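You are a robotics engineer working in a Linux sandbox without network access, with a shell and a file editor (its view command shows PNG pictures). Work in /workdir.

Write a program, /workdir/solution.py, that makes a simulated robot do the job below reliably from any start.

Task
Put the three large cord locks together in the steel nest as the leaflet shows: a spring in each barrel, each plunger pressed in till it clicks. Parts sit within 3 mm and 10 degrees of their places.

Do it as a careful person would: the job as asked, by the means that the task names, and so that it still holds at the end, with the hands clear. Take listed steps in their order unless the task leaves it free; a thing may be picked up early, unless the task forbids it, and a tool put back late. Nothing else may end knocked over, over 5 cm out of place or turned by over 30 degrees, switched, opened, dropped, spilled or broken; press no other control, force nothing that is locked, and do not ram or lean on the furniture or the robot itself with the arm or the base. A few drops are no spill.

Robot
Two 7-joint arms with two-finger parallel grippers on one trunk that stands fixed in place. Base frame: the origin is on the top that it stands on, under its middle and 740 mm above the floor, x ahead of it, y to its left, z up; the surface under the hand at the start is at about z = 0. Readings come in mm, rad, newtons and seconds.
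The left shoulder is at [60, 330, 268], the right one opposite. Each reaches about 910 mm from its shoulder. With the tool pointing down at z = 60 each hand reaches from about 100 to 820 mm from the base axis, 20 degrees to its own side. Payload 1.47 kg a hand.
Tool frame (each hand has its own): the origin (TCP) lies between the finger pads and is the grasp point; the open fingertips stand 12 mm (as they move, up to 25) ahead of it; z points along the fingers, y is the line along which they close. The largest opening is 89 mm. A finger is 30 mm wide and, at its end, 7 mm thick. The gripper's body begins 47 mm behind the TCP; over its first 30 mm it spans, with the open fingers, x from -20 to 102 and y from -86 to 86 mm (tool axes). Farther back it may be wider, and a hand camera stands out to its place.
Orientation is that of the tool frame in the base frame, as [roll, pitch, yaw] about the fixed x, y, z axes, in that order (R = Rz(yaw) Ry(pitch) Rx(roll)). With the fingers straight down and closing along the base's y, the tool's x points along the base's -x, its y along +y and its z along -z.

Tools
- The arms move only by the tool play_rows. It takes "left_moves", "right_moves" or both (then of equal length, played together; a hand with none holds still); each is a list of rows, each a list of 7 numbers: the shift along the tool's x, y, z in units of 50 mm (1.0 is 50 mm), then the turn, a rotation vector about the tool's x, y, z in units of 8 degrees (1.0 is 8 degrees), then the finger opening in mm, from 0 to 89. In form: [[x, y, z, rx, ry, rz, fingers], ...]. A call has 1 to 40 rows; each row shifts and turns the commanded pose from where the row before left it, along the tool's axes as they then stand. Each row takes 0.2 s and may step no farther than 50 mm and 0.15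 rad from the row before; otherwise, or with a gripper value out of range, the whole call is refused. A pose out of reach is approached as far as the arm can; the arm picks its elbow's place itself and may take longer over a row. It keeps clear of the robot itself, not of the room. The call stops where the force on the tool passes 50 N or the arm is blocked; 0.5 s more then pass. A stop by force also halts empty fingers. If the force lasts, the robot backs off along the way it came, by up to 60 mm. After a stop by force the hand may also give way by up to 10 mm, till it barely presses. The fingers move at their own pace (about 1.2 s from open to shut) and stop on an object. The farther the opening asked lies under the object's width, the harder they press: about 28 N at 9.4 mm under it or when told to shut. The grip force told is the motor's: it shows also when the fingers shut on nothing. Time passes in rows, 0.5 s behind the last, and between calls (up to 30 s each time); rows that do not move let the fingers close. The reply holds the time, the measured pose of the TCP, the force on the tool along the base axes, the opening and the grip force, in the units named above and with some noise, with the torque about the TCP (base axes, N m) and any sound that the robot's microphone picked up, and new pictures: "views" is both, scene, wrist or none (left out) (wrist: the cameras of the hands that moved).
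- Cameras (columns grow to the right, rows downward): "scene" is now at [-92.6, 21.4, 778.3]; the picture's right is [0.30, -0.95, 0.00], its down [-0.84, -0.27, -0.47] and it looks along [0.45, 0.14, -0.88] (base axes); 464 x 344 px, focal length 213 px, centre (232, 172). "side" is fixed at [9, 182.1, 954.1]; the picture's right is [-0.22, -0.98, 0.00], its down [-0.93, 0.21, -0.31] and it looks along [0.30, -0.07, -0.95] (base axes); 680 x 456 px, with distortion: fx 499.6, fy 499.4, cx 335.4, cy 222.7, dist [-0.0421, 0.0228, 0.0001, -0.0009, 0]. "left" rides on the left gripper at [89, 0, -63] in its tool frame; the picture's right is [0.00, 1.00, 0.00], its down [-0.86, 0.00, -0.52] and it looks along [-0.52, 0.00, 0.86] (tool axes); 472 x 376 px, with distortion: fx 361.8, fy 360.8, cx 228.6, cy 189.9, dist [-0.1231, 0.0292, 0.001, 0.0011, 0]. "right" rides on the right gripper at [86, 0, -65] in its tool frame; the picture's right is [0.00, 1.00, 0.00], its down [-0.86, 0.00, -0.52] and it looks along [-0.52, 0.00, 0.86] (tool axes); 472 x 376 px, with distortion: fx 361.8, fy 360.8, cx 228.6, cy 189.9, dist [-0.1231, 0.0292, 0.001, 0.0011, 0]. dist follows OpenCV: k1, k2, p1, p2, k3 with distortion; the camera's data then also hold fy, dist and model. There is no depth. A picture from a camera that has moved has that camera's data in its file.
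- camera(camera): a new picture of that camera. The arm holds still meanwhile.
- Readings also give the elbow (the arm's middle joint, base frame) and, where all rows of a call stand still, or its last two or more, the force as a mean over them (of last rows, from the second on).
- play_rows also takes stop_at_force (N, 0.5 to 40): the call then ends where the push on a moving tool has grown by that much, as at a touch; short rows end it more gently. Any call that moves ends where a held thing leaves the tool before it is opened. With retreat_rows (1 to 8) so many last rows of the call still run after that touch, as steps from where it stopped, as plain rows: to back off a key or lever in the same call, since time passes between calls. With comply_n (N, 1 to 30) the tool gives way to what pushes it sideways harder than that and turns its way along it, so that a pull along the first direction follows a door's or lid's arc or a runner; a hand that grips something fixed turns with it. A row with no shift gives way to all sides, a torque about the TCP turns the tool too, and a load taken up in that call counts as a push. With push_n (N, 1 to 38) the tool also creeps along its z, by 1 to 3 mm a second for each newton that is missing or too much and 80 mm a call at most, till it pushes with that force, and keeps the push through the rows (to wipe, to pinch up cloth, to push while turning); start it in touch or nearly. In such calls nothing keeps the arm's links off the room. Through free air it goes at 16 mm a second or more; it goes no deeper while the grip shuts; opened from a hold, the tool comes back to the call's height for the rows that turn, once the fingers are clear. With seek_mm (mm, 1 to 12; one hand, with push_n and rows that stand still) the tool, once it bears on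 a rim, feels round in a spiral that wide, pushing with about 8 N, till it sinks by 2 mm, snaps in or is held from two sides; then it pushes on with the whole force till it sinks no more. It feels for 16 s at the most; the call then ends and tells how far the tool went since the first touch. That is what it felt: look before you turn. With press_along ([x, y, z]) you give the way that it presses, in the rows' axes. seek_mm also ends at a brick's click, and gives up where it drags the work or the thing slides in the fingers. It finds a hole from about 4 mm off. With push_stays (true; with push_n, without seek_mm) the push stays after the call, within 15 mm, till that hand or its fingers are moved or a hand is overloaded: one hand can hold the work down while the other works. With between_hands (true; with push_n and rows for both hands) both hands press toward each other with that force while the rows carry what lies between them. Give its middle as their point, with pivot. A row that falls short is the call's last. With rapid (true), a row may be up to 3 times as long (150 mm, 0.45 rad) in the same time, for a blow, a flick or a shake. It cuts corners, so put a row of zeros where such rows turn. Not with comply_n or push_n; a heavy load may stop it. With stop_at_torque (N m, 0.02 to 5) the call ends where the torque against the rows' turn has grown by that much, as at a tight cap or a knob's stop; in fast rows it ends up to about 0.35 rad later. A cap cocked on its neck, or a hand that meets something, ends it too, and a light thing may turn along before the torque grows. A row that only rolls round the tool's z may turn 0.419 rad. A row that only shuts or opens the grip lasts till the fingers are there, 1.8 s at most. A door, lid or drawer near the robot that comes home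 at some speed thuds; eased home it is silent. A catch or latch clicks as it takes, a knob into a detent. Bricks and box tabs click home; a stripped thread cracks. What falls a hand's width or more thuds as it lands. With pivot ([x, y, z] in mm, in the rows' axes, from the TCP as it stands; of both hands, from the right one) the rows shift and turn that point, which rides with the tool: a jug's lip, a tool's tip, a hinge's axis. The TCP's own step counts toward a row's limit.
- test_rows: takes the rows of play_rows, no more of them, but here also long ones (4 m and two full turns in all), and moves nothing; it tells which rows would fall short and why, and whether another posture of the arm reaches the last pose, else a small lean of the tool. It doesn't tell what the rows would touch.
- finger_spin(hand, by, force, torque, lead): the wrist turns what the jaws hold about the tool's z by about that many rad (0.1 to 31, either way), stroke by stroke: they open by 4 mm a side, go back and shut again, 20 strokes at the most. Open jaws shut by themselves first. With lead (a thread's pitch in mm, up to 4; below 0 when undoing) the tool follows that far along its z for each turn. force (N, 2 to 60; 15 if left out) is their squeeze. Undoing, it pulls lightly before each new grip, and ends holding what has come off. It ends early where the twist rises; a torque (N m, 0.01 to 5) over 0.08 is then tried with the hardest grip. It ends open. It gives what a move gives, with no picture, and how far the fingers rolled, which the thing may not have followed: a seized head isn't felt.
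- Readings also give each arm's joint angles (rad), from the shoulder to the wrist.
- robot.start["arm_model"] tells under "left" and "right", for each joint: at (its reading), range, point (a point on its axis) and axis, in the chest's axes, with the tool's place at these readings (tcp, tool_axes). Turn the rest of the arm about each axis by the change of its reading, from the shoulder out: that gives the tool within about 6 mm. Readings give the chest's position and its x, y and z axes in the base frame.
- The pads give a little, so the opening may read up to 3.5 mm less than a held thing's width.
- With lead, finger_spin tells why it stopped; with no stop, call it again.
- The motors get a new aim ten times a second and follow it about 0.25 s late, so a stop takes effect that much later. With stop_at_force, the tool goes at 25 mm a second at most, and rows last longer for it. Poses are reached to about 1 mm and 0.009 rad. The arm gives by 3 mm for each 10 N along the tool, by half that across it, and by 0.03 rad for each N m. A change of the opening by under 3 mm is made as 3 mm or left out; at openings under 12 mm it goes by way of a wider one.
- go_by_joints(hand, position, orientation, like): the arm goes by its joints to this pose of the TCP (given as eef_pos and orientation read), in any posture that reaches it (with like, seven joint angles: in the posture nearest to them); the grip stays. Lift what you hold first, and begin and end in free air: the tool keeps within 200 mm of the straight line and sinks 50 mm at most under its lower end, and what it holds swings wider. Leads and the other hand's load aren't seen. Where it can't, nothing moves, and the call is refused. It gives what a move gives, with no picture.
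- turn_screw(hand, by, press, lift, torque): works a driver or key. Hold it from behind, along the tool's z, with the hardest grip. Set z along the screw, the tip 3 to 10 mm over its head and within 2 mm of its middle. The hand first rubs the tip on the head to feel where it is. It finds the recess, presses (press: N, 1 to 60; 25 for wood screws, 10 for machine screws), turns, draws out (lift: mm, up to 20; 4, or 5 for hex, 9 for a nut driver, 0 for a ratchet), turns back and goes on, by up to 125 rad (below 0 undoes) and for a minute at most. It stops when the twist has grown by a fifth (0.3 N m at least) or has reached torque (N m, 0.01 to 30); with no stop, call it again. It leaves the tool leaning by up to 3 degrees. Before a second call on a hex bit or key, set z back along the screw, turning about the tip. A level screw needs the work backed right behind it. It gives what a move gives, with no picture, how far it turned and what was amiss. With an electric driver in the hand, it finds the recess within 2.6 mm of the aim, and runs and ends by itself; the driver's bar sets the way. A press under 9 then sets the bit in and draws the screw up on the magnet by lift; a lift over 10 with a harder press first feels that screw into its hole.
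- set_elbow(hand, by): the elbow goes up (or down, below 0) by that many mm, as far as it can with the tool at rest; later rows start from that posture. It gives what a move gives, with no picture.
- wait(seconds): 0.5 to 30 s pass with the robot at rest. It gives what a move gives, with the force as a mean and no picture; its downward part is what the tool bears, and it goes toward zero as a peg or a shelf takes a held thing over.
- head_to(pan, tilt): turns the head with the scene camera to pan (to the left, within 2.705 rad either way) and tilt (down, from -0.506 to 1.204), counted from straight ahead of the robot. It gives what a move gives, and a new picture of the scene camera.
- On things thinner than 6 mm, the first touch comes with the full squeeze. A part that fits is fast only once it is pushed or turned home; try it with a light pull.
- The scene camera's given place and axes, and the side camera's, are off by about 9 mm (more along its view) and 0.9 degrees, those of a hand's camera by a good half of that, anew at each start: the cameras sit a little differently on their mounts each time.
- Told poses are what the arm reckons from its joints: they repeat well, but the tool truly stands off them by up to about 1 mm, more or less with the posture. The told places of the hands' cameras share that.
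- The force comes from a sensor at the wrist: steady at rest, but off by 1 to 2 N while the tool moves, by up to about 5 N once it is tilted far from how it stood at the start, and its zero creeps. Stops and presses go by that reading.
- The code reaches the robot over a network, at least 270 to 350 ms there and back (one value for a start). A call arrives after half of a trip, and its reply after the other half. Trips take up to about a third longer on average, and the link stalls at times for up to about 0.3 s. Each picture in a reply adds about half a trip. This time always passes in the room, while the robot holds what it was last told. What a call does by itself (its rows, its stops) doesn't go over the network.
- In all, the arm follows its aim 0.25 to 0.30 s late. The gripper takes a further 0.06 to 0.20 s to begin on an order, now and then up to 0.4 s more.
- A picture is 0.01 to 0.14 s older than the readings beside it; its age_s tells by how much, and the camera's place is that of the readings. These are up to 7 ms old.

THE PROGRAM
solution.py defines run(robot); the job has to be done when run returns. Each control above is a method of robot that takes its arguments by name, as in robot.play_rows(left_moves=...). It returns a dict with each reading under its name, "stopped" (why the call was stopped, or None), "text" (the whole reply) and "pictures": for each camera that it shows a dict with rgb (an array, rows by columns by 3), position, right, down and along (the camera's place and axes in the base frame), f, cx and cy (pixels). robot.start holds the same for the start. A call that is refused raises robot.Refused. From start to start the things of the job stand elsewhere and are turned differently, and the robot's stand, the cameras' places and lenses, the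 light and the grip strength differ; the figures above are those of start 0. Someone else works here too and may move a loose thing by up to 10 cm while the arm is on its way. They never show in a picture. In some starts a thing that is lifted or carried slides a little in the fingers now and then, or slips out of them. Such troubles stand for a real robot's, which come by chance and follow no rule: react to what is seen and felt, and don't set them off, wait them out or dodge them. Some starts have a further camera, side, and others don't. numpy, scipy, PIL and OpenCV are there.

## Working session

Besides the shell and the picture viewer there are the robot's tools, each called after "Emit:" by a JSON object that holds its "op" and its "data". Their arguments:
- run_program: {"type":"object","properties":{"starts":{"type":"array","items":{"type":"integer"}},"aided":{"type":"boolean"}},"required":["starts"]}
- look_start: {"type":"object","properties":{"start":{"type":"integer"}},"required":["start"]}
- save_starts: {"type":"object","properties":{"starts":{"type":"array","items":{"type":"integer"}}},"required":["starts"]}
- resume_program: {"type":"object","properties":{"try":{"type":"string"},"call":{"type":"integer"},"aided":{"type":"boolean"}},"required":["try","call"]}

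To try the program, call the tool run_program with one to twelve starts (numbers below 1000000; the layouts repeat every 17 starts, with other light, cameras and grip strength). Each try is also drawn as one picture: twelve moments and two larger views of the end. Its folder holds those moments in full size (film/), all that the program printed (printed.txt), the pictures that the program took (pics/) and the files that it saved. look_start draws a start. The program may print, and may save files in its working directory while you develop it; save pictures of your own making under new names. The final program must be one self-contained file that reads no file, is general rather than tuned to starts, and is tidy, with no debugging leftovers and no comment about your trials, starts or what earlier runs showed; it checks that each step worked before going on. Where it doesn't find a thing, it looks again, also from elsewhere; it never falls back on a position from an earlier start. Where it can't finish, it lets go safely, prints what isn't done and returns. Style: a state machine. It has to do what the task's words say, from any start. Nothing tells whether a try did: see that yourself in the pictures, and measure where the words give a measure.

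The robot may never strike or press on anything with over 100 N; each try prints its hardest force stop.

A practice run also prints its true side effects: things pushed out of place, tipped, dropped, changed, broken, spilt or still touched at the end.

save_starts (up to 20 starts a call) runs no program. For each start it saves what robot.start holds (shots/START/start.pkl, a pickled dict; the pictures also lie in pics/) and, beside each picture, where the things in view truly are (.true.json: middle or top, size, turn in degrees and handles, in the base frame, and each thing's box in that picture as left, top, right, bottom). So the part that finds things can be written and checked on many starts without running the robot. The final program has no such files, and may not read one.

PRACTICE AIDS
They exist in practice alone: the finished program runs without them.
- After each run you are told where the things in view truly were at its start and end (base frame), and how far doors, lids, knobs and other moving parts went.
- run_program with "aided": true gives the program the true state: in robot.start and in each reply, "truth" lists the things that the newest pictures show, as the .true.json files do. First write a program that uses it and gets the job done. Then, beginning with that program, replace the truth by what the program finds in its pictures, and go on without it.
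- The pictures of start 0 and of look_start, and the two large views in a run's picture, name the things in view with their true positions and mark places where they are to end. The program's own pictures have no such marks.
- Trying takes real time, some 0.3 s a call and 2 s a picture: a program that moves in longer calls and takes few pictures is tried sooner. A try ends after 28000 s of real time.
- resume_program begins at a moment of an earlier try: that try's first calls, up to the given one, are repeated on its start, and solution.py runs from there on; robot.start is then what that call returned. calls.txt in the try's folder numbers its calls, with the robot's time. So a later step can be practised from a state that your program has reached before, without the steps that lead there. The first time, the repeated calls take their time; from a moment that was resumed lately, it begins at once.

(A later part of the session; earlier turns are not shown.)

```bash
cd /workdir && cat src/70_plan.py
```

```text
# ---------------------------------------------------------------- planning a part's way

HOVER_OVER_TABLE, HOVER_OVER_NEST = 52.0, 72.0
FINGER_CORNER, FINGER_ROUNDING = 12.0, 3.85    # where the fingertip's corners are, and their radius
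OPEN_TO_LEAVE = 5.0

# Ways to vary a pinch: the tool's pitch in degrees, how far the part is from the fingertip's middle, and the cost.
LEVEL_PINCHES = ((0, 0, 0), (0, 4, 0.15), (0, 8, 0.4), (0, 9.5, 0.6), (0, 11, 0.9), (0, 12.5, 1.5), (0, 14, 3.0))
CORNER_PINCHES = ((20, 12, 0.9), (32, 12, 1.3), (45, 12, 2.0))
LEANING_PINCHES = ((15, 6, 0.5), (32, 9, 1.2), (30, 14, 2.5))
# Ways to push a part: the tool's heading from the stroke in degrees, the opening, where along the tool's y the pushing
# face lies, how far ahead of the tool's axis it is, its half width, and the cost.
SWEEP_STYLES = ((90, 0, 0, 7, 14, 0), (0, 0, 0, 15, 6, 1), (0, 28, 17.5, 15, 3, 1.5), (0, 28, -17.5, 15, 3, 1.5))
SWEEP = 26.0


@dataclass
class Grasp:
    pose: np.ndarray
    width: float
    cost: float
    opening: float = 0.0
    entry: np.ndarray = None    # where the fingers come down, if need be a little beside the pose


@dataclass
class Target:
    """Where to let a part go: the poses to try, lowest first. On the table it is also known as a resting part."""
    poses: list
    cost: float = 0.0
    resting: Part = None

    def suits(self, load):
        """Whether the fingers would point down far enough, and close along a level line."""
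        _, closing, pointing = (self.poses[0] @ inv(load.in_tool))[2, :3]
        return abs(closing) < 0.1 and pointing < -math.cos(rad(68 if self.resting else 57))

    def with_leaning(self):
        """This target, and for a lying part the same with either end raised, from where it lies down by itself."""
        yield self
        for end in (1, -1) if self.resting.lying else ():
            pivot = self.resting.spot @ shift(end * self.resting.shape.height / 2)
            lean = pivot @ frame(rot_y(end * rad(32))) @ inv(pivot)
            yield replace(self, poses=[lean @ self.poses[0]], cost=self.cost + 3)


@dataclass
class Plan:
    hand: Hand
    part: Part
    grasp: Grasp
    target: Target
    cost: float


def pinch_pose(point, yaw, pitch, across, width):
    """The tool's pose with `point` just behind the fingertips, `across` from their middle."""
    turn = tool_turn(yaw, pitch)
    return frame(turn, point - turn @ [across, 0, tip_reach(width) - FINGER_ROUNDING])


def pinches(point, yaw, width, cost, styles):
    """Grasps at a point, with the camera on either side and the fingers shifted or leaning either way."""
    for turn, (pitch, across, more) in itertools.product((0, np.pi), styles):
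        for sign in (1, -1) if across else (1,):
            yield Grasp(pinch_pose(point, yaw + turn, sign * rad(pitch), -sign * across, width), width, cost + more)


def standing_grasps(part):
    shape, heading = part.shape, yaw_of(part.spot)
    point = apply(part.spot, UP * (shape.height - shape.bite + FINGER_ROUNDING))
    length, width, _ = np.ptp(shape.solids[0 if part.rest == "inverted" else -1], axis=0)
    ways = [(yaw, width, 0) for yaw in range(0, 180, 15)] if shape is SPRING else [(0, width, 0), (90, length, 2)]
    for yaw, size, cost in ways:
        yield from pinches(point, heading + rad(yaw), size, cost, LEVEL_PINCHES + CORNER_PINCHES + LEANING_PINCHES)


def lying_grasps(part):
    shape, heading = part.shape, yaw_of(part.spot)
    foot_width, width = (np.ptp(shape.solids[k], axis=0)[int(part.rest == "edge")] for k in (0, -1))

    def at(station):
        return np.r_[apply(part.pose, UP * station)[:2], part.spot[2, 3] + FINGER_ROUNDING + 0.8]

    # With a corner of the fingers at its top and the tool leaning far over, a part can be stood up in one go.
    for end in (0, 1) if shape is SPRING else (0,):
        point = at(shape.station if end else shape.height - shape.station)
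        for turn, pitch, cost in ((0, 55, 0), (0, 63, 0.3), (0, 47, 0.3), (0, 40, 0.8), (1, -30, 2)):
            across = -math.copysign(FINGER_CORNER, pitch)
            yield Grasp(pinch_pose(point, heading + (turn + end) * np.pi, rad(pitch), across, width), width, cost)
    styles = LEVEL_PINCHES + CORNER_PINCHES
    yield from pinches(at(shape.height * (0.86 if shape is PLUNGER else 0.5)), heading, width, 0, styles)
    yield from pinches(at(shape.height / 2), heading + np.pi / 2, shape.height, 1.2, styles)
    for grasp in pinches(at(5), heading, foot_width, 1.0, LEVEL_PINCHES):
        if apply(inv(part.pose), grasp.pose[:3, 3])[2] < 0:
            yield grasp


def rising_beside(part, boxes):
    return [box for box in boxes if box.corners[:, 2].max() > part.spot[2, 3] + 1]


def roomy_grasps(part, boxes):
    """The grasps that keep the fingers, open and shut, off what stands round a part; tight ones cost more.

    Hard by a wall the fingers come down beside their place and slide in, which may ease a light thing back a hair.
    """
    boxes = rising_beside(part, boxes)
    walls, firm = Obstacles(boxes), Obstacles([box.with_margin(-2) if box.light else box for box in boxes])
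    for grasp in lying_grasps(part) if part.lying else standing_grasps(part):
        if tool_room(grasp.pose, finger_spheres(round(grasp.width, 1)), firm) < -0.3:
            continue
        options, sideways = [], unit(np.cross(grasp.pose[:3, 1], UP))
        for play, aside, cost in ((9.0, 0, 0.0), (5.5, 0, 0.5), (9.0, 4, 1.8), (9.0, -4, 1.8)):
            spheres, entry = tool_spheres(grasp.width + play), shift(*aside * sideways) @ grasp.pose
            room = tool_room(entry, spheres, walls)
            if room >= 0 and (not aside or tool_room(grasp.pose, spheres, firm) >= 0):
                cost += grasp.cost + max(2.5 - room, 0)
                options.append(replace(grasp, cost=cost, opening=grasp.width + play, entry=entry))
                if room > 2:
                    break
        if options:
            yield min(options, key=lambda option: option.cost)


def sweeps(part, boxes):
    """Ways for the fingers to push a part along what hems it in: the cost, the opening and poses along the stroke."""
    boxes = rising_beside(part, boxes)
    walls, nearest = Obstacles(boxes), min(boxes, key=lambda box: Obstacles([box]).room(part.middle[None], 0))
    stations = np.linspace(-part.shape.height / 2 - 6, SWEEP, 6)
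    for heading in yaw_of(nearest.pose) + np.radians([0, 90, 180, 270]):
        line = planar(*part.middle[:2], heading, part.spot[2, 3] + 1.8)
        room = walls.room(apply(line, corners(np.linspace(0, SWEEP + 10, 8), [0], [2]))[:, None], 0)
        if room.min() < min(room[0], 10) - 1:
            continue
        for (turn, opening, finger, front, half, cost), flip in itertools.product(SWEEP_STYLES, (0, 180)):
            tool = frame(tool_turn(rad(turn + flip))) @ shift(0, -finger, -tip_reach(opening))
            for aside in range(-half, half + 1):
                poses = [line @ shift(x - front, aside) @ tool for x in stations]
                gap = min(tool_room(pose, tool_spheres(opening), walls) for pose in poses)
                if gap >= 0:
                    yield cost + abs(aside) / half + max(1.5 - gap, 0) - 0.05 * min(room[-1], 20), opening, poses


def nest_targets(bench, part, pocket, grasp):
    """Where a part so grasped may be let go in a pocket."""
    if part.shape is not SPRING:
        levels = np.arange(3) * 3 + (POCKET_FLOOR if part.shape is BARREL else MOUTH - 14)
        return [Target([bench.pocket(pocket, z) @ planar(0, 0, yaw) for z in levels]) for yaw in (0, np.pi)]
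    # A spring is the same all round and from both ends; the fingers best close across the bore's narrow way.
    in_tool = inv(grasp.pose) @ part.pose
    stand = np.eye(4) if in_tool[2, 2] < 0 else frame(rot_x(np.pi), UP * SPRING.height)
    closing = inv(in_tool @ inv(stand))[:2, 1]
    across = np.pi / 2 - math.atan2(closing[1], closing[0])
    return [Target([bench.pocket(pocket, MOUTH - depth) @ planar(0, 0, across + yaw) @ stand for depth in (6, 4.5, 3)],
                   2.0 * math.sin(yaw) ** 2) for yaw in np.radians(np.arange(0, 360, 30))]


def fingertip_level(pose, opening):
    return apply(pose, corners((-15, 15), [0], [tip_reach(opening)]))[:, 2].min()


def hover(pose, level):
    """The tool's pose straight above, with the fingertips at a level."""
    return raised(pose, max(level - fingertip_level(pose, 15), 15))


def carrying_hover(pose, load, level):
    lowest = apply(pose @ load.in_tool, np.vstack(load.shape.solids))[:, 2].min()
    return hover(raised(pose, max(level - lowest - 15, 0)), level)


def hover_over(part, grasp):
    return hover(grasp.entry, part.spot[2, 3] + HOVER_OVER_TABLE)


def no_bias(_hand, _grasp):
    return 0.0


class Planner:
    """Finds hands, grasps and places that are within reach and clear of everything."""

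    def __init__(self, bench, hands):
        self.bench, self.hands = bench, hands
        self.chance, self.doubt = np.random.default_rng(1), 0.0

    def whim(self):
        """A chance cost, which grows with the setbacks so that a failed choice is not made over and over."""
        return self.doubt * self.chance.random()

    @staticmethod
    def descent(hand, pose, above, opening, obstacles, load=None):
        """The posture to hover in, and its cost, if the tool can come straight down from there to a pose."""
        fingers = tool_spheres(opening)
        if pose[2, 2] > -0.25 or any(tool_room(raised(pose, lift), fingers, obstacles) < 0 for lift in (0, 7, 15, 28)):
            return None, np.inf
        if tool_room(above, tool_spheres(opening, load), obstacles) < 3:
            return None, np.inf
        return hand.posture_for([above, pose], obstacles)

    def landing(self, hand, load, target, obstacles):
        """The lowest of a target's poses that the hand can bring its load to, the posture above it and the cost."""
        fingers = np.vstack([finger_spheres(load.width), tool_spheres(load.width + OPEN_TO_LEAVE)])
        for rank, release in enumerate(target.poses):
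            pose = release @ inv(load.in_tool)
            if target.resting:
                pose = raised(pose, max(0.5 - tool_room(pose, fingers, Obstacles([TABLE])), 0))
            if tool_room(pose, fingers, obstacles) >= 0:
                above = carrying_hover(pose, load, HOVER_OVER_TABLE if target.resting else HOVER_OVER_NEST)
                q, cost = self.descent(hand, pose, above, load.width + OPEN_TO_LEAVE, obstacles, load)
                drop, tilt = (pose @ load.in_tool)[2, 3] - release[2, 3], math.acos(np.clip(-pose[2, 2], -1, 1))
                cost += 0.5 * drop if target.resting else 9 * max(tilt - rad(40), 0)
                return release, q, cost + target.cost + 0.4 * rank
        return None, None, np.inf

    def best(self, part, targets, hands, lifted, bias=no_bias):
        """The cheapest plan that takes a part to one of `targets(grasp)`, or None."""
        boxes, best = self.bench.boxes(without=lifted), None
        worlds = {hand: hand.obstacles(boxes) for hand in hands}
        options = [(grasp.cost + bias(hand, grasp) + self.whim(), hand, grasp)
                   for grasp in roomy_grasps(part, boxes) for hand in hands]
        for base, hand, grasp in sorted(options, key=lambda option: option[0]):
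            if best and base + 0.6 > best.cost:
                break
            load, obstacles = Load(part.shape, inv(grasp.pose) @ part.pose, grasp.width), worlds[hand]
            suitable = [target for target in targets(grasp) if target.suits(load)]
            if not suitable:
                continue
            base += self.descent(hand, grasp.entry, hover_over(part, grasp), grasp.opening, obstacles)[1]
            for target in sorted(suitable, key=lambda target: target.cost):
                if base + target.cost + 0.3 < (best.cost if best else np.inf):
                    cost = base + self.landing(hand, load, target, obstacles)[2]
                    if cost < (best.cost if best else np.inf):
                        best = Plan(hand, part, grasp, target, cost)
        return best

    def direct(self, part, pocket, hands, lifted, bias=no_bias):
        return self.best(part, lambda grasp: nest_targets(self.bench, part, pocket, grasp), hands, lifted, bias)

    def free_spots(self, lifted):
        """Places on the table with room all round, the handiest first."""
        obstacles = Obstacles([box for box in self.bench.boxes(without=lifted) if box is not TABLE])
        spots = grid(self.bench.nest, 300, 30, 10).reshape(-1, 3)
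        spots = spots[self.bench.on_table(spots, 120)]
        gaps = obstacles.room(spots[:, None], np.zeros(1))
        cost = norm(spots - self.bench.nest[:3, 3]) - 2.5 * np.minimum(gaps, 70) + 2 * np.maximum(260 - norm(spots), 0)
        chosen = []
        for spot in spots[np.argsort(cost)][gaps[np.argsort(cost)] > 35]:
            if all(norm(spot - other) > 70 for other in chosen):
                chosen.append(spot)
        return chosen[:6]

    def table_targets(self, shape, spot):
        rests = {BARREL: ["upright", "flat", "edge"], SPRING: ["upright", "flat"], PLUNGER: ["flat", "edge"]}[shape]
        for rest, yaw in itertools.product(rests, np.radians(np.arange(0, 360, 45))):
            resting = Part(shape, rest, planar(*spot[:2], yaw_of(self.bench.nest) + yaw))
            yield Target([resting.pose], 0.0, resting)

    def staged(self, part, pocket, bias):
        """A plan that sets a part down on the table so that it can go from there into the nest, or None."""
        if not self.best(part, lambda grasp: [Target([raised(part.pose, 60)], 0, part)], self.hands, part):
            return None
        for spot in self.free_spots(part):
            targets = []
            for target in self.table_targets(part.shape, spot):
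                onward = self.direct(target.resting, pocket, self.hands, part)
                if onward:
                    targets += replace(target, cost=onward.cost).with_leaning()
            plan = self.best(part, lambda grasp: targets, self.hands, part, bias)
            if plan:
                return plan
        return None

    def put_aside(self, hand):
        """A target on the table for what a hand holds, or None."""
        obstacles = hand.obstacles(self.bench.boxes())
        for spot in self.free_spots(None):
            options = [(self.landing(hand, hand.load, target, obstacles)[2], target)
                       for target in self.table_targets(hand.load.shape, spot) if target.suits(hand.load)]
            cost, target = min(options, key=lambda option: option[0], default=(np.inf, None))
            if np.isfinite(cost):
                return target
        return None

    def sweep(self, part):
        """The hand, its posture over the start, the opening and the poses of a stroke that frees a part, or None."""
        boxes = self.bench.boxes(without=part)
        worlds = {hand: hand.obstacles(boxes) for hand in self.hands}
        strokes = sweeps(part, boxes + [hand.foot for hand in self.hands])
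        for _, opening, poses in sorted(strokes, key=lambda stroke: stroke[0] + self.whim()):
            for hand, obstacles in worlds.items():
                q, _ = self.descent(hand, poses[0], hover(poses[0], HOVER_OVER_NEST), opening, obstacles)
                if q is not None and hand.can_glide(q, [poses[0], poses[-1]], obstacles):
                    return hand, q, opening, poses
        return None

    def plan(self, parts, pocket, bias):
        """A plan for one of the parts: straight into the nest if that is handy, or else by way of the table."""
        best = None
        for part in parts:
            plan = self.direct(part, pocket, self.hands, part, bias)
            best = plan if plan and not (best and best.cost < plan.cost) else best
            if best and best.cost < 2.5 + self.doubt:
                break
        if best and best.cost < 4.5 + self.doubt:
            return best
        for part in parts:
            staged = self.staged(part, pocket, bias)
            if staged and not (best and best.cost < staged.cost + 2):
                return staged
        return best
```

```bash
cd /workdir && head -c 29000 src/80_job.py
```

```text
# ---------------------------------------------------------------- the job

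PATIENCE = 16          # setbacks and detours allowed between two finished steps
MOST_STATES = 600
MOST_PRESS = 43.0      # N
MOST_PRESSES = 3       # on one plunger
INSPECTION = 190.0     # the distance from which a doubtful thing is looked at
# Where to try, along and across the nest, when a part lands on a rim.
PROBES = ((0, 0), (0, 1.8), (0, -1.8), (1.8, 0), (-1.8, 0), (0, 3.4), (0, -3.4))


class Job:
    """The state machine: each state is a method that returns the next one, or None when there is no more to do."""

    def __init__(self, robot):
        self.robot, readings = robot, dict(robot.start)
        self.hands = left, right = [Hand(robot, side, readings) for side in SIDES]
        left.other, right.other = right, left
        self.bench = self.planner = self.plan = self.release = self.pocket = None
        self.fingertip = self.offset = None      # the finger that works in a pocket; where the spring stands in it
        self.active, self.surveyed = right, False
        self.wanted, self.lost = BARREL, None    # the kind of part needed next; where one went missing
        self.presses, self.clicked, self.clicks_before = [0, 0, 0], set(), 0
        self.troubles = self.refusals = 0
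        self.looked = []

    def run(self):
        state = self.locate
        for _ in range(MOST_STATES):
            state = self.enter(state)
            if not state or self.troubles > PATIENCE:
                break
        for state in (self.put_away, self.let_down, self.withdraw):
            self.enter(state)
        self.report()

    def enter(self, state):
        try:
            return state()
        except (Setback, ValueError, cv2.error) as trouble:
            print(f"Setback in {state.__name__}: {trouble}")
            self.count_trouble()
            return self.recover

    # ---- helpers

    def count_trouble(self):
        self.troubles += 1
        if self.planner:
            self.planner.doubt = 0.6 * (self.troubles - 1)

    def step_done(self):
        self.troubles = self.planner.doubt = 0
        self.looked = []

    def count_clicks(self):
        return sum(hand.clicks for hand in self.hands)

    def change_of_hands(self, hand, _grasp=None):
        """The cost of going on with the other hand."""
        return 0.7 * (hand is not self.active)

    def park(self, hand):
        if hand.room_to_balked(hand.rest_posture) < 0 or hand.route(hand.rest_posture, self.bench.boxes()) is None:
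            hand.rest_posture = self.choose_rest_posture(hand)
        if np.abs(hand.q - hand.rest_posture).max() > 0.15:
            hand.travel(hand.rest_posture, self.bench.boxes())

    def bring(self, hand, q):
        """Take a hand to a posture, with the other one out of the way."""
        if q is None:
            raise Setback(f"the {hand.side} hand cannot reach its place")
        self.park(hand.other)
        self.active = hand
        hand.travel(q, self.bench.boxes())

    def look_at(self, point, distance, tilts, hands=None, yaw_cost=lambda yaw: 0.0, opening=FULL_OPENING):
        """Take a picture of a point with whichever hand and heading suit best, at the first tilt that is in reach."""
        worlds = {hand: hand.obstacles(self.bench.boxes()) for hand in hands or self.hands}
        for tilt in np.radians(tilts):
            options = []
            for hand, yaw in itertools.product(worlds, np.radians(np.arange(0, 360, 30))):
                pose = hand.viewing_pose(point, distance, yaw_of(self.bench.nest) + yaw, tilt)
                if tool_room(pose, tool_spheres(max(hand.opening, opening)), worlds[hand]) > TRAVEL_MARGIN:
                    q, cost = hand.posture_for([pose], worlds[hand])
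                    options.append((cost + yaw_cost(yaw) + self.change_of_hands(hand) + self.planner.whim(), hand, q))
            cost, hand, q = min(options, key=lambda option: option[0], default=(np.inf, None, None))
            if np.isfinite(cost):
                self.bring(hand, q)
                hand.set_fingers(opening)
                return hand.look()
        raise Setback(f"no hand can look at ({point[0]:.0f}, {point[1]:.0f})")

    def hover_at(self, poses, height, opening):
        """Bring the handiest hand over whichever of the poses suits best; gives the hand and that pose."""
        options = []
        for hand, pose in itertools.product(self.hands, poses):
            obstacles, spheres, above = hand.obstacles(self.bench.boxes()), tool_spheres(opening), raised(pose, height)
            if min(tool_room(pose, spheres[:len(PALM_SPHERES)], obstacles), tool_room(above, spheres, obstacles)) > 5:
                q, cost = hand.posture_for([above, raised(pose, -10)], obstacles)
                options.append((cost + 2 * self.change_of_hands(hand) + self.planner.whim(), hand, pose, q))
        cost, hand, pose, q = min(options, key=lambda option: option[0], default=(np.inf, None, None, None))
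        if not np.isfinite(cost):
            raise Setback("no hand can reach over the nest")
        self.bring(hand, q)
        hand.set_fingers(opening)
        return hand, pose

    def choose_rest_posture(self, hand):
        """A posture that the arm can get to, away from the nest and on its own side."""
        boxes, options = self.bench.boxes(), []
        obstacles = Obstacles([*boxes, hand.other.foot])
        for radius, heading, height, turn in itertools.product(
                (240, 330), np.radians(np.arange(-100, 101, 20)), (350, 480), (-1.5, 1.5)):
            place = hand.arm.shoulder * [1, 1, 0] + [radius * math.cos(heading), radius * math.sin(heading), height]
            pose = frame(tool_turn(heading + turn), place)
            cost = (0.015 * max(560 - norm(place - self.bench.nest[:3, 3]), 0) + 0.5 * abs(heading)
                    + 0.01 * max(330 - place[1] * np.sign(hand.arm.shoulder[1]), 0))
            if tool_room(pose, tool_spheres(FULL_OPENING), obstacles) > 20:
                q, more = hand.posture_for([pose], obstacles)
                if q is not None:
                    options.append((cost + more, q))
        best = sorted(options, key=lambda option: option[0])[:10]
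        return next((q for _, q in best if hand.route(q, boxes) is not None), hand.q)

    def head_view(self, picture):
        view = View(picture)
        view.robot_solids = [s[:3] + s[3] * BALL for hand in self.hands for s in hand.body(hand.q)]
        view.robot_solids += [box.corners for box in TRUNK[:2]]
        return view

    # ---- getting to know the bench

    def locate(self):
        """Find the nest and the table's edges roughly, from the head; on a second try from three headings."""
        if self.troubles:
            views = [self.head_view(self.active.call("head_to", pan=pan, tilt=1.0)["pictures"]["scene"])
                     for pan in (-0.6, 0.6, 0.0)]
        else:
            views = [self.head_view(self.robot.start["pictures"]["scene"])]
        found = [nest for score, nest in find_nest(views, shift(350), 600, 4) if score > 0.2]
        if not found:
            raise Setback("the head does not see the nest")
        nest = found[self.troubles // 2 % len(found)]
        self.bench = Bench(nest, table_extent(views, nest))
        self.planner = Planner(self.bench, self.hands)
        for hand in self.hands:
            if hand.pose[2, 3] < 340:
                hand.move(raised(hand.aim, 350 - hand.pose[2, 3]))
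        for hand in self.hands:
            hand.rest_posture = self.choose_rest_posture(hand)
        return self.survey

    def survey(self):
        """Look down on the bench with the hands' cameras, and align those cameras."""
        bench = self.bench
        views = [self.look_at(apply(bench.nest, (x, 15, 0)), 420, (0, 15), yaw_cost=lambda yaw: 4 * abs(math.cos(yaw)))
                 for x in (-240, 0, 240)]
        score, bench.nest = find_nest(views[1:2], bench.nest, 140, 1.5)[0]
        bench.leaflet = find_leaflet(views, bench.nest)
        if score < 0.6 or bench.leaflet is None:
            raise Setback("the nest or the leaflet does not show")
        close = []
        for hand in (self.active, self.active.other):
            middle = bench.pocket(1, NEST_TOP)[:3, 3]
            first = self.look_at(middle, 220, (5, 15), [hand], lambda yaw: 2 * abs(math.cos(yaw)))
            heading = yaw_of(first.tool) - yaw_of(bench.nest) + np.pi
            second = self.look_at(middle, 190, (31, 20), [hand], lambda yaw: 2 * abs(math.cos(yaw - heading)), 24)
            bench.nest = calibrate(hand, [first, second], bench.nest)
            close += [first, second]
        bench.leaflet = fit_leaflet(views, bench.leaflet, (15, 5, 0.04))
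        for view in views + close:
            bench.scan(view)
        bench.crowded = {pocket for pocket in range(3) for view in close[::2]
                         if find_ring(view, bench, pocket)[0] > RING_SEEN}
        self.surveyed = True
        self.step_done()
        return self.choose

    def places_to_look(self):
        """Points, with the distance to look from, where the wanted part may be; the likeliest come first."""
        bench = self.bench
        alike = [part for part in bench.loose if (part.shape is SPRING) == (self.wanted is SPRING)]
        yield from ((part.middle, INSPECTION) for part in alike if part.shape is self.wanted or part.seen_from > 300)
        puzzles = sorted(bench.puzzles, key=lambda place: norm(place - bench.nest[:3, 3]))
        yield from ((place, INSPECTION) for place in puzzles[:6])
        for distance, across, along in ((400, (-150, 150, -450, 450), (-150, 60, -300)),
                                        (210, (-100, 100, -290, 290), (0, 130, -130))):
            spots = apply(bench.nest, corners(across, along, [0]))
            yield from ((spot, distance) for spot in spots[np.argsort(norm(spots - bench.nest[:3, 3]))] if spot[0] > 60)

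    def has_looked(self, point, distance):
        return any(norm(point - other) < 0.2 * distance and before == distance for other, before in self.looked)

    def search(self):
        """Look at one more place for the wanted part."""
        for point, distance in self.places_to_look():
            if not self.has_looked(point, distance):
                self.looked.append((point, distance))
                try:
                    self.bench.scan(self.look_at(point, distance, (0, 20, 40)))
                except Setback as trouble:
                    print(f"Passed over in search: {trouble}")
                return self.choose
        print(f"No {self.wanted.name} that can be taken was found.")
        return None

    # ---- choosing the next step

    def choose(self):
        """Find the next step in the leaflet's order."""
        for self.wanted, self.pocket in itertools.product(LEAFLET_ORDER, range(3)):
            if self.wanted not in self.bench.stacks[self.pocket]:
                return self.clear_nest if self.wanted is BARREL else self.pick
            if self.wanted is PLUNGER and self.pocket not in self.clicked and self.presses[self.pocket] < MOST_PRESSES:
                return self.press
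        return None

    def clear_nest(self):
        """Before a barrel goes in, move to the table what lies on the nest or stands in a pocket."""
        for part in self.bench.on_nest():
            self.plan = self.planner.staged(part, self.pocket, self.change_of_hands)
            if self.plan:
                return self.approach
        return self.size_up_pocket if self.bench.crowded else self.pick

    def pick(self):
        """Choose which of the wanted parts to take, and how."""
        bench = self.bench
        parts = sorted((part for part in bench.loose if part.shape is self.wanted),
                       key=lambda part: norm(part.middle - bench.nest[:3, 3]) + 100 * self.planner.whim())
        self.plan = self.planner.plan(parts, self.pocket, self.change_of_hands)
        return self.approach if self.plan else self.sweep

    def sweep(self):
        """Push a wanted part that the fingers cannot get round to a freer place."""
        bench = self.bench
        for part in bench.loose:
            stroke = part.shape is self.wanted and self.has_looked(part.middle, INSPECTION) and self.planner.sweep(part)
            if stroke:
                hand, q, opening, poses = stroke
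                self.bring(hand, q)
                hand.set_fingers(opening)
                bench.loose.remove(part)
                self.lost, self.looked = part.middle, []
                self.count_trouble()
                if not hand.feel(poses[0], 4, 3):
                    hand.feel(poses[-1], 6, 2)
                    hand.move(between(hand.aim, poses[0], 0.05))
                hand.move(hover(hand.aim, HOVER_OVER_NEST), 10)
                return self.look_round
        return self.search

    # ---- a spring that stands in a pocket cannot be pinched, so one finger tips it out

    def size_up_pocket(self):
        """See whether and where a spring stands in a pocket."""
        bench, pocket = self.bench, min(self.bench.crowded)
        mouth = bench.pocket(pocket, NEST_TOP)
        poses = [corner_pose(mouth @ shift(-24), yaw_of(mouth) + turn, 48) for turn in np.radians([90, -90])]
        hand, pose = self.hover_at(poses, 44 if bench.fitted() else 22, 48)
        view = hand.look()
        bench.scan(view)
        seen, offset = find_ring(view, bench, pocket)
        print("ring", hand.side, round(seen, 3), offset)  # DEBUG
        if seen < RING_SEEN:
            bench.crowded.remove(pocket)
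            if self.fingertip:
                self.fingertip = None
                self.step_done()
                if not bench.on_nest():
                    bench.scan(self.look_at(mouth[:3, 3], 220, (0, 20)))
            return self.choose
        # The spring goes over the nearer end; the other finger hangs in the next pocket or past the nest's end.
        way = 1 if offset[0] > 0 else -1
        opening = POCKET_PITCH - 2.5 if 0 <= pocket + way < 3 else POCKET_PITCH + 6
        mouth = bench.pocket(pocket, NEST_TOP) @ planar(0, 0, np.pi * (way < 0))
        self.fingertip, self.offset = Fingertip(hand, mouth, yaw_of(pose) + np.pi, opening), way * offset
        others = Obstacles([box for box in bench.boxes() if not box.spans(mouth[:3, 3])])
        for place, _, _ in tipping_path(FINGER_DEPTH):
            if tool_room(self.fingertip.pose_at(*place), tool_spheres(opening), others) < 0:
                raise Setback(f"there is no room to tip the spring out of pocket {pocket + 1}")
        self.count_trouble()
        return self.reach_in

    def reach_in(self):
        """Lower the fingertip behind the spring and push that against the pocket's end wall."""
        tip, (along, across, _) = self.fingertip, self.offset
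        hand, entry, depth = tip.hand, min(along - 5, -0.5), FINGER_DEPTH - abs(across)
        hand.set_fingers(tip.opening)
        hand.move(tip.pose_at(entry, across, 4))
        hand.call("wait", seconds=0.5)
        hand.idle_force = hand.force
        hand.feel(tip.pose_at(entry, across, -min(depth, 1.5 * entry + 9.5)), 3, 1)
        hand.glide(tip.pose_at(-0.5, across, -depth), 1)
        tip.set_trim()
        for _ in range(4):
            if tip.push(np.array([POCKET_END - SPRING.width - 0.1 * across ** 2, across, -depth]), AHEAD, 3) > 2:
                break
        print("wall", tip.place_of(hand.pose), tip.force)  # DEBUG
        return self.tip_out if along > 4.5 and abs(across) < 1.1 else self.centre_spring

    def centre_spring(self):
        """Roll the spring along the end wall to its middle."""
        tip, across = self.fingertip, self.offset[1]
        depth = FINGER_DEPTH - abs(across)
        for side in np.linspace(across, -across, 2 + int(abs(across)))[1:]:
            tip.push(np.array([POCKET_END - SPRING.width, side, -depth]), AHEAD, 3)
        tip.hand.glide(tip.pose_at(0.5, -across, -depth), 1)
        tip.hand.move(hover(tip.hand.aim, NEST_TOP + 22), 5)
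        return self.size_up_pocket

    def tip_out(self):
        """Drag the spring up the wall and lay it on the nest, following it where it rolls aside."""
        tip, side = self.fingertip, self.offset[1]
        for count, (place, way, tilt) in enumerate(tipping_path(FINGER_DEPTH - abs(side))):
            pressed = tip.push(place + [0, side, 0], way, 4.0 if tilt < 90 else 3.3)
            print("flip", round(tilt), place, tip.place_of(tip.hand.pose) - place, tip.force)  # DEBUG
            if pressed < 0.7 and count > 2:
                break
            if tilt > 80:
                side -= np.clip(1.5 * tip.force[1] / max(pressed, 2.5), -0.5, 0.5)
        tip.hand.glide(raised(tip.hand.aim, 6), 0.8)
        tip.hand.move(hover(tip.hand.aim, NEST_TOP + 22), 5)
        return self.size_up_pocket

    # ---- moving the parts

    def approach(self):
        """Hover over the part and look at it from close by."""
        plan, bench = self.plan, self.bench
        hand, grasp = plan.hand, plan.grasp
        obstacles = hand.obstacles(bench.boxes(without=plan.part))
        q, _ = self.planner.descent(hand, grasp.entry, hover_over(plan.part, grasp), grasp.opening, obstacles)
        self.bring(hand, q)
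        hand.set_fingers(grasp.opening)
        bench.scan(hand.look())
        if plan.part in bench.loose:
            view = self.look_at(plan.part.middle, 170, (10, 25, 40), [hand])
            bench.loose.remove(plan.part)
            bench.scan(view)
        part = bench.part_like(plan.part)
        if not part:
            self.lost = plan.part.middle
            raise Setback(f"the {plan.part} is not seen there any more")

        def bias(_, other):
            return 4 * gap_between(other.pose, grasp.pose)[1]

        if plan.target.resting:
            self.plan = self.planner.best(part, lambda _: [plan.target], [hand], part, bias)
        else:
            self.plan = self.planner.direct(part, self.pocket, [hand], part, bias)
        if not self.plan or self.plan.cost > plan.cost + 3:
            self.count_trouble()
            return self.choose
        return self.take

    def take(self):
        """Come down on the part, pinch it and lift it."""
        plan, bench = self.plan, self.bench
        hand, part, grasp = plan.hand, plan.part, plan.grasp
        above = hover_over(part, grasp)
        obstacles = hand.obstacles_now(bench.boxes(without=part))
        distance, angle = gap_between(hand.aim, above)
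        if distance > 20 or angle > 0.35 or not hand.can_glide(hand.q, [above, grasp.entry], obstacles):
            self.bring(hand, self.planner.descent(hand, grasp.entry, above, grasp.opening, obstacles)[0])
        hand.set_fingers(grasp.opening)
        hand.move(above)
        self.lost = part.middle
        if hand.feel(raised(grasp.entry, 2.5 if part.lying else 0), 4, 3):
            raise Setback(f"the fingers met something on their way down to the {part}")
        lift, resting = 0.0, part.pose
        if part.lying:
            if hand.feel(raised(grasp.entry, -3), 2.5, 0.8):
                lift = hand.aim[2, 3] + 0.9 - grasp.entry[2, 3]
                resting = raised(part.pose, fingertip_level(hand.pose, hand.opening) - part.spot[2, 3])
            hand.move(raised(grasp.entry, lift))
        if gap_between(grasp.entry, grasp.pose)[0] > 0:
            hand.move(raised(grasp.pose, lift), 1.5)
        hand.set_fingers(0)
        print("grip", hand.opening, round(lift, 1), (inv(grasp.pose) @ hand.pose)[:3, 3], hand.force)  # DEBUG
        if not grasp.width - 3.5 < hand.opening < grasp.width + 1.5:
            raise Setback(f"the fingers did not close on the {part}")
        hand.load = Load(part.shape, centre_in_jaws(inv(hand.pose) @ resting, part.shape), grasp.width)
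        bench.loose.remove(part)
        self.refusals, self.clicks_before = 0, self.count_clicks()
        hand.move(carrying_hover(hand.aim, hand.load, part.spot[2, 3] + HOVER_OVER_TABLE), 15)
        return self.carry

    def carry(self):
        """Take the part over its target and check how it sits in the fingers."""
        plan, bench = self.plan, self.bench
        hand = plan.hand
        release, q, _ = self.planner.landing(hand, hand.load, plan.target, hand.obstacles(bench.boxes()))
        if q is None:
            self.refusals += 2
            raise Setback(f"the {hand.load.shape.name} cannot be brought to its place")
        self.bring(hand, q)
        view, before = hand.look(), bench.nest
        hand.check_load()
        if plan.target.resting:
            bench.scan(view)
            if any(norm((part.middle - release[:3, 3])[:2]) < 45 for part in bench.loose):
                self.refusals += 2
                raise Setback("the place on the table is taken")
            self.release = release
            return self.set_down
        if hand.load.shape is not SPRING:
            hand.load.in_tool = measure_load(view, hand.load, bench.dark_solids())
        measure_nest(view, bench)
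        print("nest", (inv(before) @ bench.nest)[:3, 3])  # DEBUG
        moved = bench.nest @ inv(before)
        plan.target.poses, self.release = [moved @ pose for pose in plan.target.poses], moved @ release
        return self.insert

    def let_go(self, hand, level):
        hand.set_fingers(hand.load.width + OPEN_TO_LEAVE)
        hand.load = self.lost = None
        hand.move(raised(hand.aim, 14), 7)
        hand.move(hover(hand.aim, level))

    def set_down(self):
        """Lower the part till it meets the table, and let go."""
        hand = self.plan.hand
        goal = self.release @ inv(hand.load.in_tool)
        hand.move(raised(goal, 12), 15)
        hand.feel(raised(goal, -4), 2.5, 1.0)
        print("set down at", (hand.pose - goal)[:3, 3])  # DEBUG
        hand.check_load()
        self.let_go(hand, HOVER_OVER_TABLE)
        self.bench.loose.append(replace(self.plan.target.resting))
        self.count_trouble()
        return self.choose

    def insert(self):
        """Lower the part into its pocket or barrel; where it lands on the rim, try beside that."""
        bench, hand = self.bench, self.plan.hand
        shape = hand.load.shape
        goal = self.release @ inv(hand.load.in_tool)
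        foot = apply(inv(bench.nest) @ self.release, np.vstack(shape.solids))[:, 2].min()
        depth = (NEST_TOP if shape is BARREL else MOUTH) - foot
        hand.move(raised(goal, depth + 8), 15)
        hand.idle_force = hand.force
        for probe in PROBES:
            aim = shift(*bench.nest[:3, :2] @ probe) @ goal
            if any(probe):
                hand.move(raised(hand.aim, max(goal[2, 3] + depth - hand.aim[2, 3], 0) + 3), 4)
                hand.move(frame(aim[:3, :3], [*aim[:2, 3], hand.aim[2, 3]]))
            if hand.ease_down(aim, 2 if foot < POCKET_FLOOR + 1 else 0) < max(0.45 * depth - 1, 1.2):
                return self.leave_in_place
        self.refusals += 1
        if shape is BARREL:
            bench.crowded.add(self.pocket)
        raise Setback(f"the {shape.name} does not go in")

    def leave_in_place(self):
        """Let go of the part in the nest."""
        bench, hand = self.bench, self.plan.hand
        shape = hand.load.shape
        bench.crowded.discard(self.pocket)
        bench.stacks[self.pocket][shape] = shift((self.pocket - 1) * POCKET_PITCH, 0, SEATS[shape])
        self.let_go(hand, HOVER_OVER_NEST)
        return {BARREL: self.check_barrel, SPRING: self.check_spring, PLUNGER: self.press}[shape]

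    def check_barrel(self):
        """See that the barrel sits in its pocket; where the picture leaves a doubt, feel for its top."""
        bench, view = self.bench, self.active.look()
        bench.scan(view)
        if not shows_seated(view, bench, self.pocket):
            pose, top = self.touch_top(MOUTH)
            if top is None or abs(top + self.bear_down(pose, 7.0) - MOUTH) > 1.8:
                bench.stacks[self.pocket].clear()
                self.lost = bench.pocket(self.pocket)[:3, 3]
                raise Setback(f"the barrel does not sit in pocket {self.pocket + 1}")
        self.step_done()
        return self.choose

    def check_spring(self):
        """Look down into the barrel for the spring; if it does not show, look once more from another heading."""
        bench, headings = self.bench, []

        def novelty(yaw):
            return sum(3 * abs(math.cos(yaw - before)) for before in headings)

        for _ in range(2):
            view = self.look_at(bench.pocket(self.pocket, MOUTH)[:3, 3], 165, (0, 6), yaw_cost=novelty, opening=60)
            headings.append(yaw_of(view.tool) - yaw_of(bench.nest))
            bench.scan(view)
            print("bore", round(coil_in_bore(view, bench, self.pocket), 2))  # DEBUG
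            if coil_in_bore(view, bench, self.pocket) > COIL_SEEN:
                self.step_done()
                return self.choose
        del bench.stacks[self.pocket][SPRING]
        self.lost = bench.pocket(self.pocket)[:3, 3]
        raise Setback(f"there is no spring in barrel {self.pocket + 1}")

    # ---- pressing

    def touch_top(self, level):
        """Feel with shut fingers for a top expected at a level; gives the tool's pose for that and the level found."""
        bench = self.bench
        top = bench.pocket(self.pocket, level + FINGER_ROUNDING)[:3, 3]
        yaws = yaw_of(bench.nest) + np.radians([0, 90, 180, 270])
        hand, pose = self.hover_at([pinch_pose(top, yaw, 0, 0, 0) for yaw in yaws], 32, 0)
        before = bench.nest
        measure_nest(hand.look(), bench)
        pose = bench.nest @ inv(before) @ pose
        hand.move(raised(pose, 15))
        hand.idle_force = hand.force
        touched = hand.feel(raised(pose, -8), 2.5, 1.2)
        print("touched", touched, round(level + hand.pose[2, 3] - pose[2, 3], 1))  # DEBUG
        return pose, level + hand.pose[2, 3] - pose[2, 3] if touched else None

    def bear_down(self, pose, most):
        """Press on what the fingertips touch till it clicks or takes `most` newtons; gives how far its top moved."""
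        hand = self.active
        first, clicks = hand.pose[2, 3], hand.clicks
        for _ in range(16):
            missing = most - (hand.force - hand.idle_force)[2]
            if hand.clicks > clicks or missing < 0 or hand.lean(min(3.5, 0.8 + missing / 3.3), pose[:2, 3])["stopped"]:
                break
            print("   lean", (hand.pose - pose)[:3, 3], hand.force - hand.idle_force)  # DEBUG
        last = hand.pose[2, 3]
        hand.glide(raised(pose, last - pose[2, 3] + 3), 4)
        hand.move(raised(pose, 32))
        return last - first

    def press(self):
        """Press the plunger till it clicks. Its height tells that it is there, with a spring under it."""
        level, name = SEATS[PLUNGER] + PLUNGER.height, f"the plunger in pocket {self.pocket + 1}"
        pose, top = self.touch_top(level)
        if top is None:
            del self.bench.stacks[self.pocket][PLUNGER]
            self.lost = self.bench.pocket(self.pocket)[:3, 3]
            raise Setback(f"{name} is missing")
        self.presses[self.pocket] += 1
        if top < level - 3:
            raise Setback(f"{name} sits too low to have a spring under it")
        self.bear_down(pose, MOST_PRESS)
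        if self.count_clicks() == self.clicks_before:
            raise Setback(f"{name} did not click")
        self.clicked.add(self.pocket)
        self.step_done()
        return self.choose

    # ---- troubles and endings

    def recover(self):
        """Get the hand clear, and go on with what it holds or look for what was lost."""
        if not self.surveyed:
            return self.locate
        hand = self.active
        if hand.has_lost_load():
            place = apply(hand.pose @ hand.load.in_tool, UP * hand.load.shape.height / 2) * [1, 1, 0]
            if not self.plan.target.resting and norm(place - self.bench.pocket(self.pocket, 0)[:3, 3]) < 6:
                return self.leave_in_place
            hand.load, self.lost = None, place
        if not hand.load and hand.grip == 0 and hand.opening > 1:
            hand.set_fingers(min(hand.opening + OPEN_TO_LEAVE, FULL_OPENING))
        if not hand.load:
            hand.move(hover(hand.aim, HOVER_OVER_NEST), 10)
            return self.look_round
        hand.move(carrying_hover(hand.aim, hand.load, HOVER_OVER_NEST), 10)
        if self.refusals >= 2:
            self.plan.target, self.refusals = self.planner.put_aside(hand) or self.plan.target, 0
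        return self.carry

    def look_round(self):
        """Look where a part went missing."""
        if self.lost is not None:
            place, self.lost = self.lost, None
            self.bench.scan(self.look_at(place, 330, (0, 20, 40)))
        return self.choose

    def put_away(self):
        """Set a part that is still held down on a free place."""
        hand = self.active
        target = hand.load and not hand.has_lost
```

```bash
cd /workdir && tail -c +29001 src/80_job.py; cat src/dev.py; cat build.sh
```

```text
_load() and self.planner.put_aside(hand)
        if target:
            self.plan.target = target
            self.carry()
            self.set_down()

    def let_down(self):
        """Failing that, lower it where it is."""
        hand = self.active
        if hand.load:
            hand.feel(raised(hand.aim, 10 - hand.pose[2, 3]), 2.5, 3)
            self.let_go(hand, HOVER_OVER_NEST)

    def withdraw(self):
        """Take the hands away."""
        if self.surveyed:
            self.active.move(hover(self.active.aim, HOVER_OVER_NEST), 10)
            for hand in (self.active, self.active.other):
                self.park(hand)

    def report(self):
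        for pocket in sorted({0, 1, 2} - self.clicked):
            stack = self.bench.stacks[pocket] if self.bench else {}
            missing = [f"no {shape.name}" for shape in LEAFLET_ORDER if shape not in stack]
            print(f"Not done: cord lock {pocket + 1} has {', '.join(missing) or 'not clicked'}.")
        if len(self.clicked) == 3:
            print("All three cord locks are together.")


def centre_in_jaws(in_tool, shape):
    """A pinched part's pose in the tool frame, once the pads have centred it and squared it to themselves."""
    turn, middle = in_tool[:3, :3], apply(in_tool, UP * shape.height / 2)
    if abs(turn[1, 2]) < 0.5:
        turn = from_rotvec(np.cross(unit([0, 1, 0] - turn[:, 2] * turn[1, 2]), [0, 1, 0])) @ turn
    return frame(turn, middle * [1, 0, 1] - turn[:, 2] * shape.height / 2)


def run(robot):
    Job(robot).run()


# ================= development only
import pickle, time, os, traceback, io
_run = run
LOG, SNAPS = [], {}
RESUME = None    # (run folder, call)
HOOK = None      # an experiment to run in place of the resumed state


class Recorder:
    def __init__(self, robot):
        self._robot, self.start, self.Refused = robot, robot.start, robot.Refused

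    def __getattr__(self, name):
        def call(**arguments):
            try:
                reply = getattr(self._robot, name)(**arguments)
            except self.Refused as refusal:
                LOG.append((name, arguments, str(refusal)))
                raise
            LOG.append((name, arguments, reply))
            if reply.get("stopped") and "changed by as much" not in reply["stopped"]:
                print(f"   [call {len(LOG)} stopped: {reply['stopped']}]")
            if reply.get("heard"):
                print(f"   [call {len(LOG)} heard: {reply['heard']}]")
            return reply
        return call


class _Saver(pickle.Pickler):
    def persistent_id(self, obj):
        if isinstance(obj, Recorder):
            return "@robot"
        if isinstance(obj, Shape):
            return obj.name.upper()
        if isinstance(obj, type) and globals().get(obj.__name__) is obj and obj.__module__ == Job.__module__:
            return obj.__name__
        if isinstance(obj, np.ndarray) and obj.ndim == 3 and obj.shape[0] > 100:
            return "@none"


def _load(data, robot):
    loader = pickle.Unpickler(io.BytesIO(data))
    loader.persistent_load = lambda key: {"@robot": robot, "@none": None}[key] if key[0] == "@" else globals()[key]
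    return loader.load()


def _trace(name):
    inner = getattr(Job, name)

    def state(self):
        plan = self.plan
        buffer = io.BytesIO()
        _Saver(buffer).dump(self)
        SNAPS.setdefault(len(LOG), (name, buffer.getvalue()))
        what = (f" {plan.hand.side} {plan.part} cost {plan.cost:.1f}/{plan.grasp.cost:.1f} tilt {np.degrees(np.arccos(-plan.grasp.pose[2, 2])):.0f}"
                f"{' STAGED' * bool(plan.target.resting)} pocket {self.pocket}") if name == "approach" else ""
        if name != "choose":
            print(f"== {name} call {len(LOG)} t={self.hands[0].readings['time_s']:.0f}{what}", flush=True)
        following = inner(self)
        if name == "survey":
            print("   loose:", "; ".join(map(str, self.bench.loose)), "puzzles", np.round(self.bench.puzzles).tolist())
        return following
    state.__name__ = name
    setattr(Job, name, state)


for _name in ("locate survey choose approach take carry set_down insert check_barrel check_spring press search recover look_round "
              "leave_in_place sweep size_up_pocket reach_in centre_spring tip_out put_away withdraw").split():
    if hasattr(Job, _name):
        _trace(_name)


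_print = print
_TRACE = []


def print(*what, **_):
    text = " ".join(map(str, what))
    _TRACE.append(text)
    if RESUME or getattr(print, "loud", False) or text.startswith(("Setback", "CRASH", "Not done", "All three", "No ", "Passed")):
        _print(f"[{len(LOG)}]", text, flush=True)


def run(robot):
    print.loud = getattr(robot, "replay", False) is True
    np.set_printoptions(precision=2, suppress=True, linewidth=160)
    recorder, start = Recorder(robot), robot.start
    try:
        if RESUME:
            folder = "/workdir/runs/" + RESUME[0]
            start, old = pickle.load(open(folder + "/log.pkl", "rb"))
            LOG.extend(old[:RESUME[1]])
            name, data = pickle.load(open(folder + "/snaps.pkl", "rb"))[RESUME[1]]
            job = _load(data, recorder)
            if HOOK:
                name = HOOK(job)
            if name:
                job.locate = getattr(job, name)
                job.run()
        else:
            _run(recorder)
    except Exception:
        print("CRASH", traceback.format_exc())
    finally:
        if getattr(robot, "replay", False) is not True:
            pickle.dump((start, LOG), open("log.pkl", "wb"))
            open("trace.txt", "w").write("\n".join(_TRACE) + "\n")
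            pickle.dump(SNAPS, open("snaps.pkl", "wb"))


Box.light = True
#!/bin/bash
# build.sh: the clean solution.py (+ core.py); build.sh src/dev.py [...]: a development build with the DEBUG lines
cd /workdir; cat src/[0-9][0-9]_*.py > core.py
if [ $# -eq 0 ]; then grep -v '# DEBUG$' core.py > solution.py; else cat core.py "$@" > solution.py; fi
```

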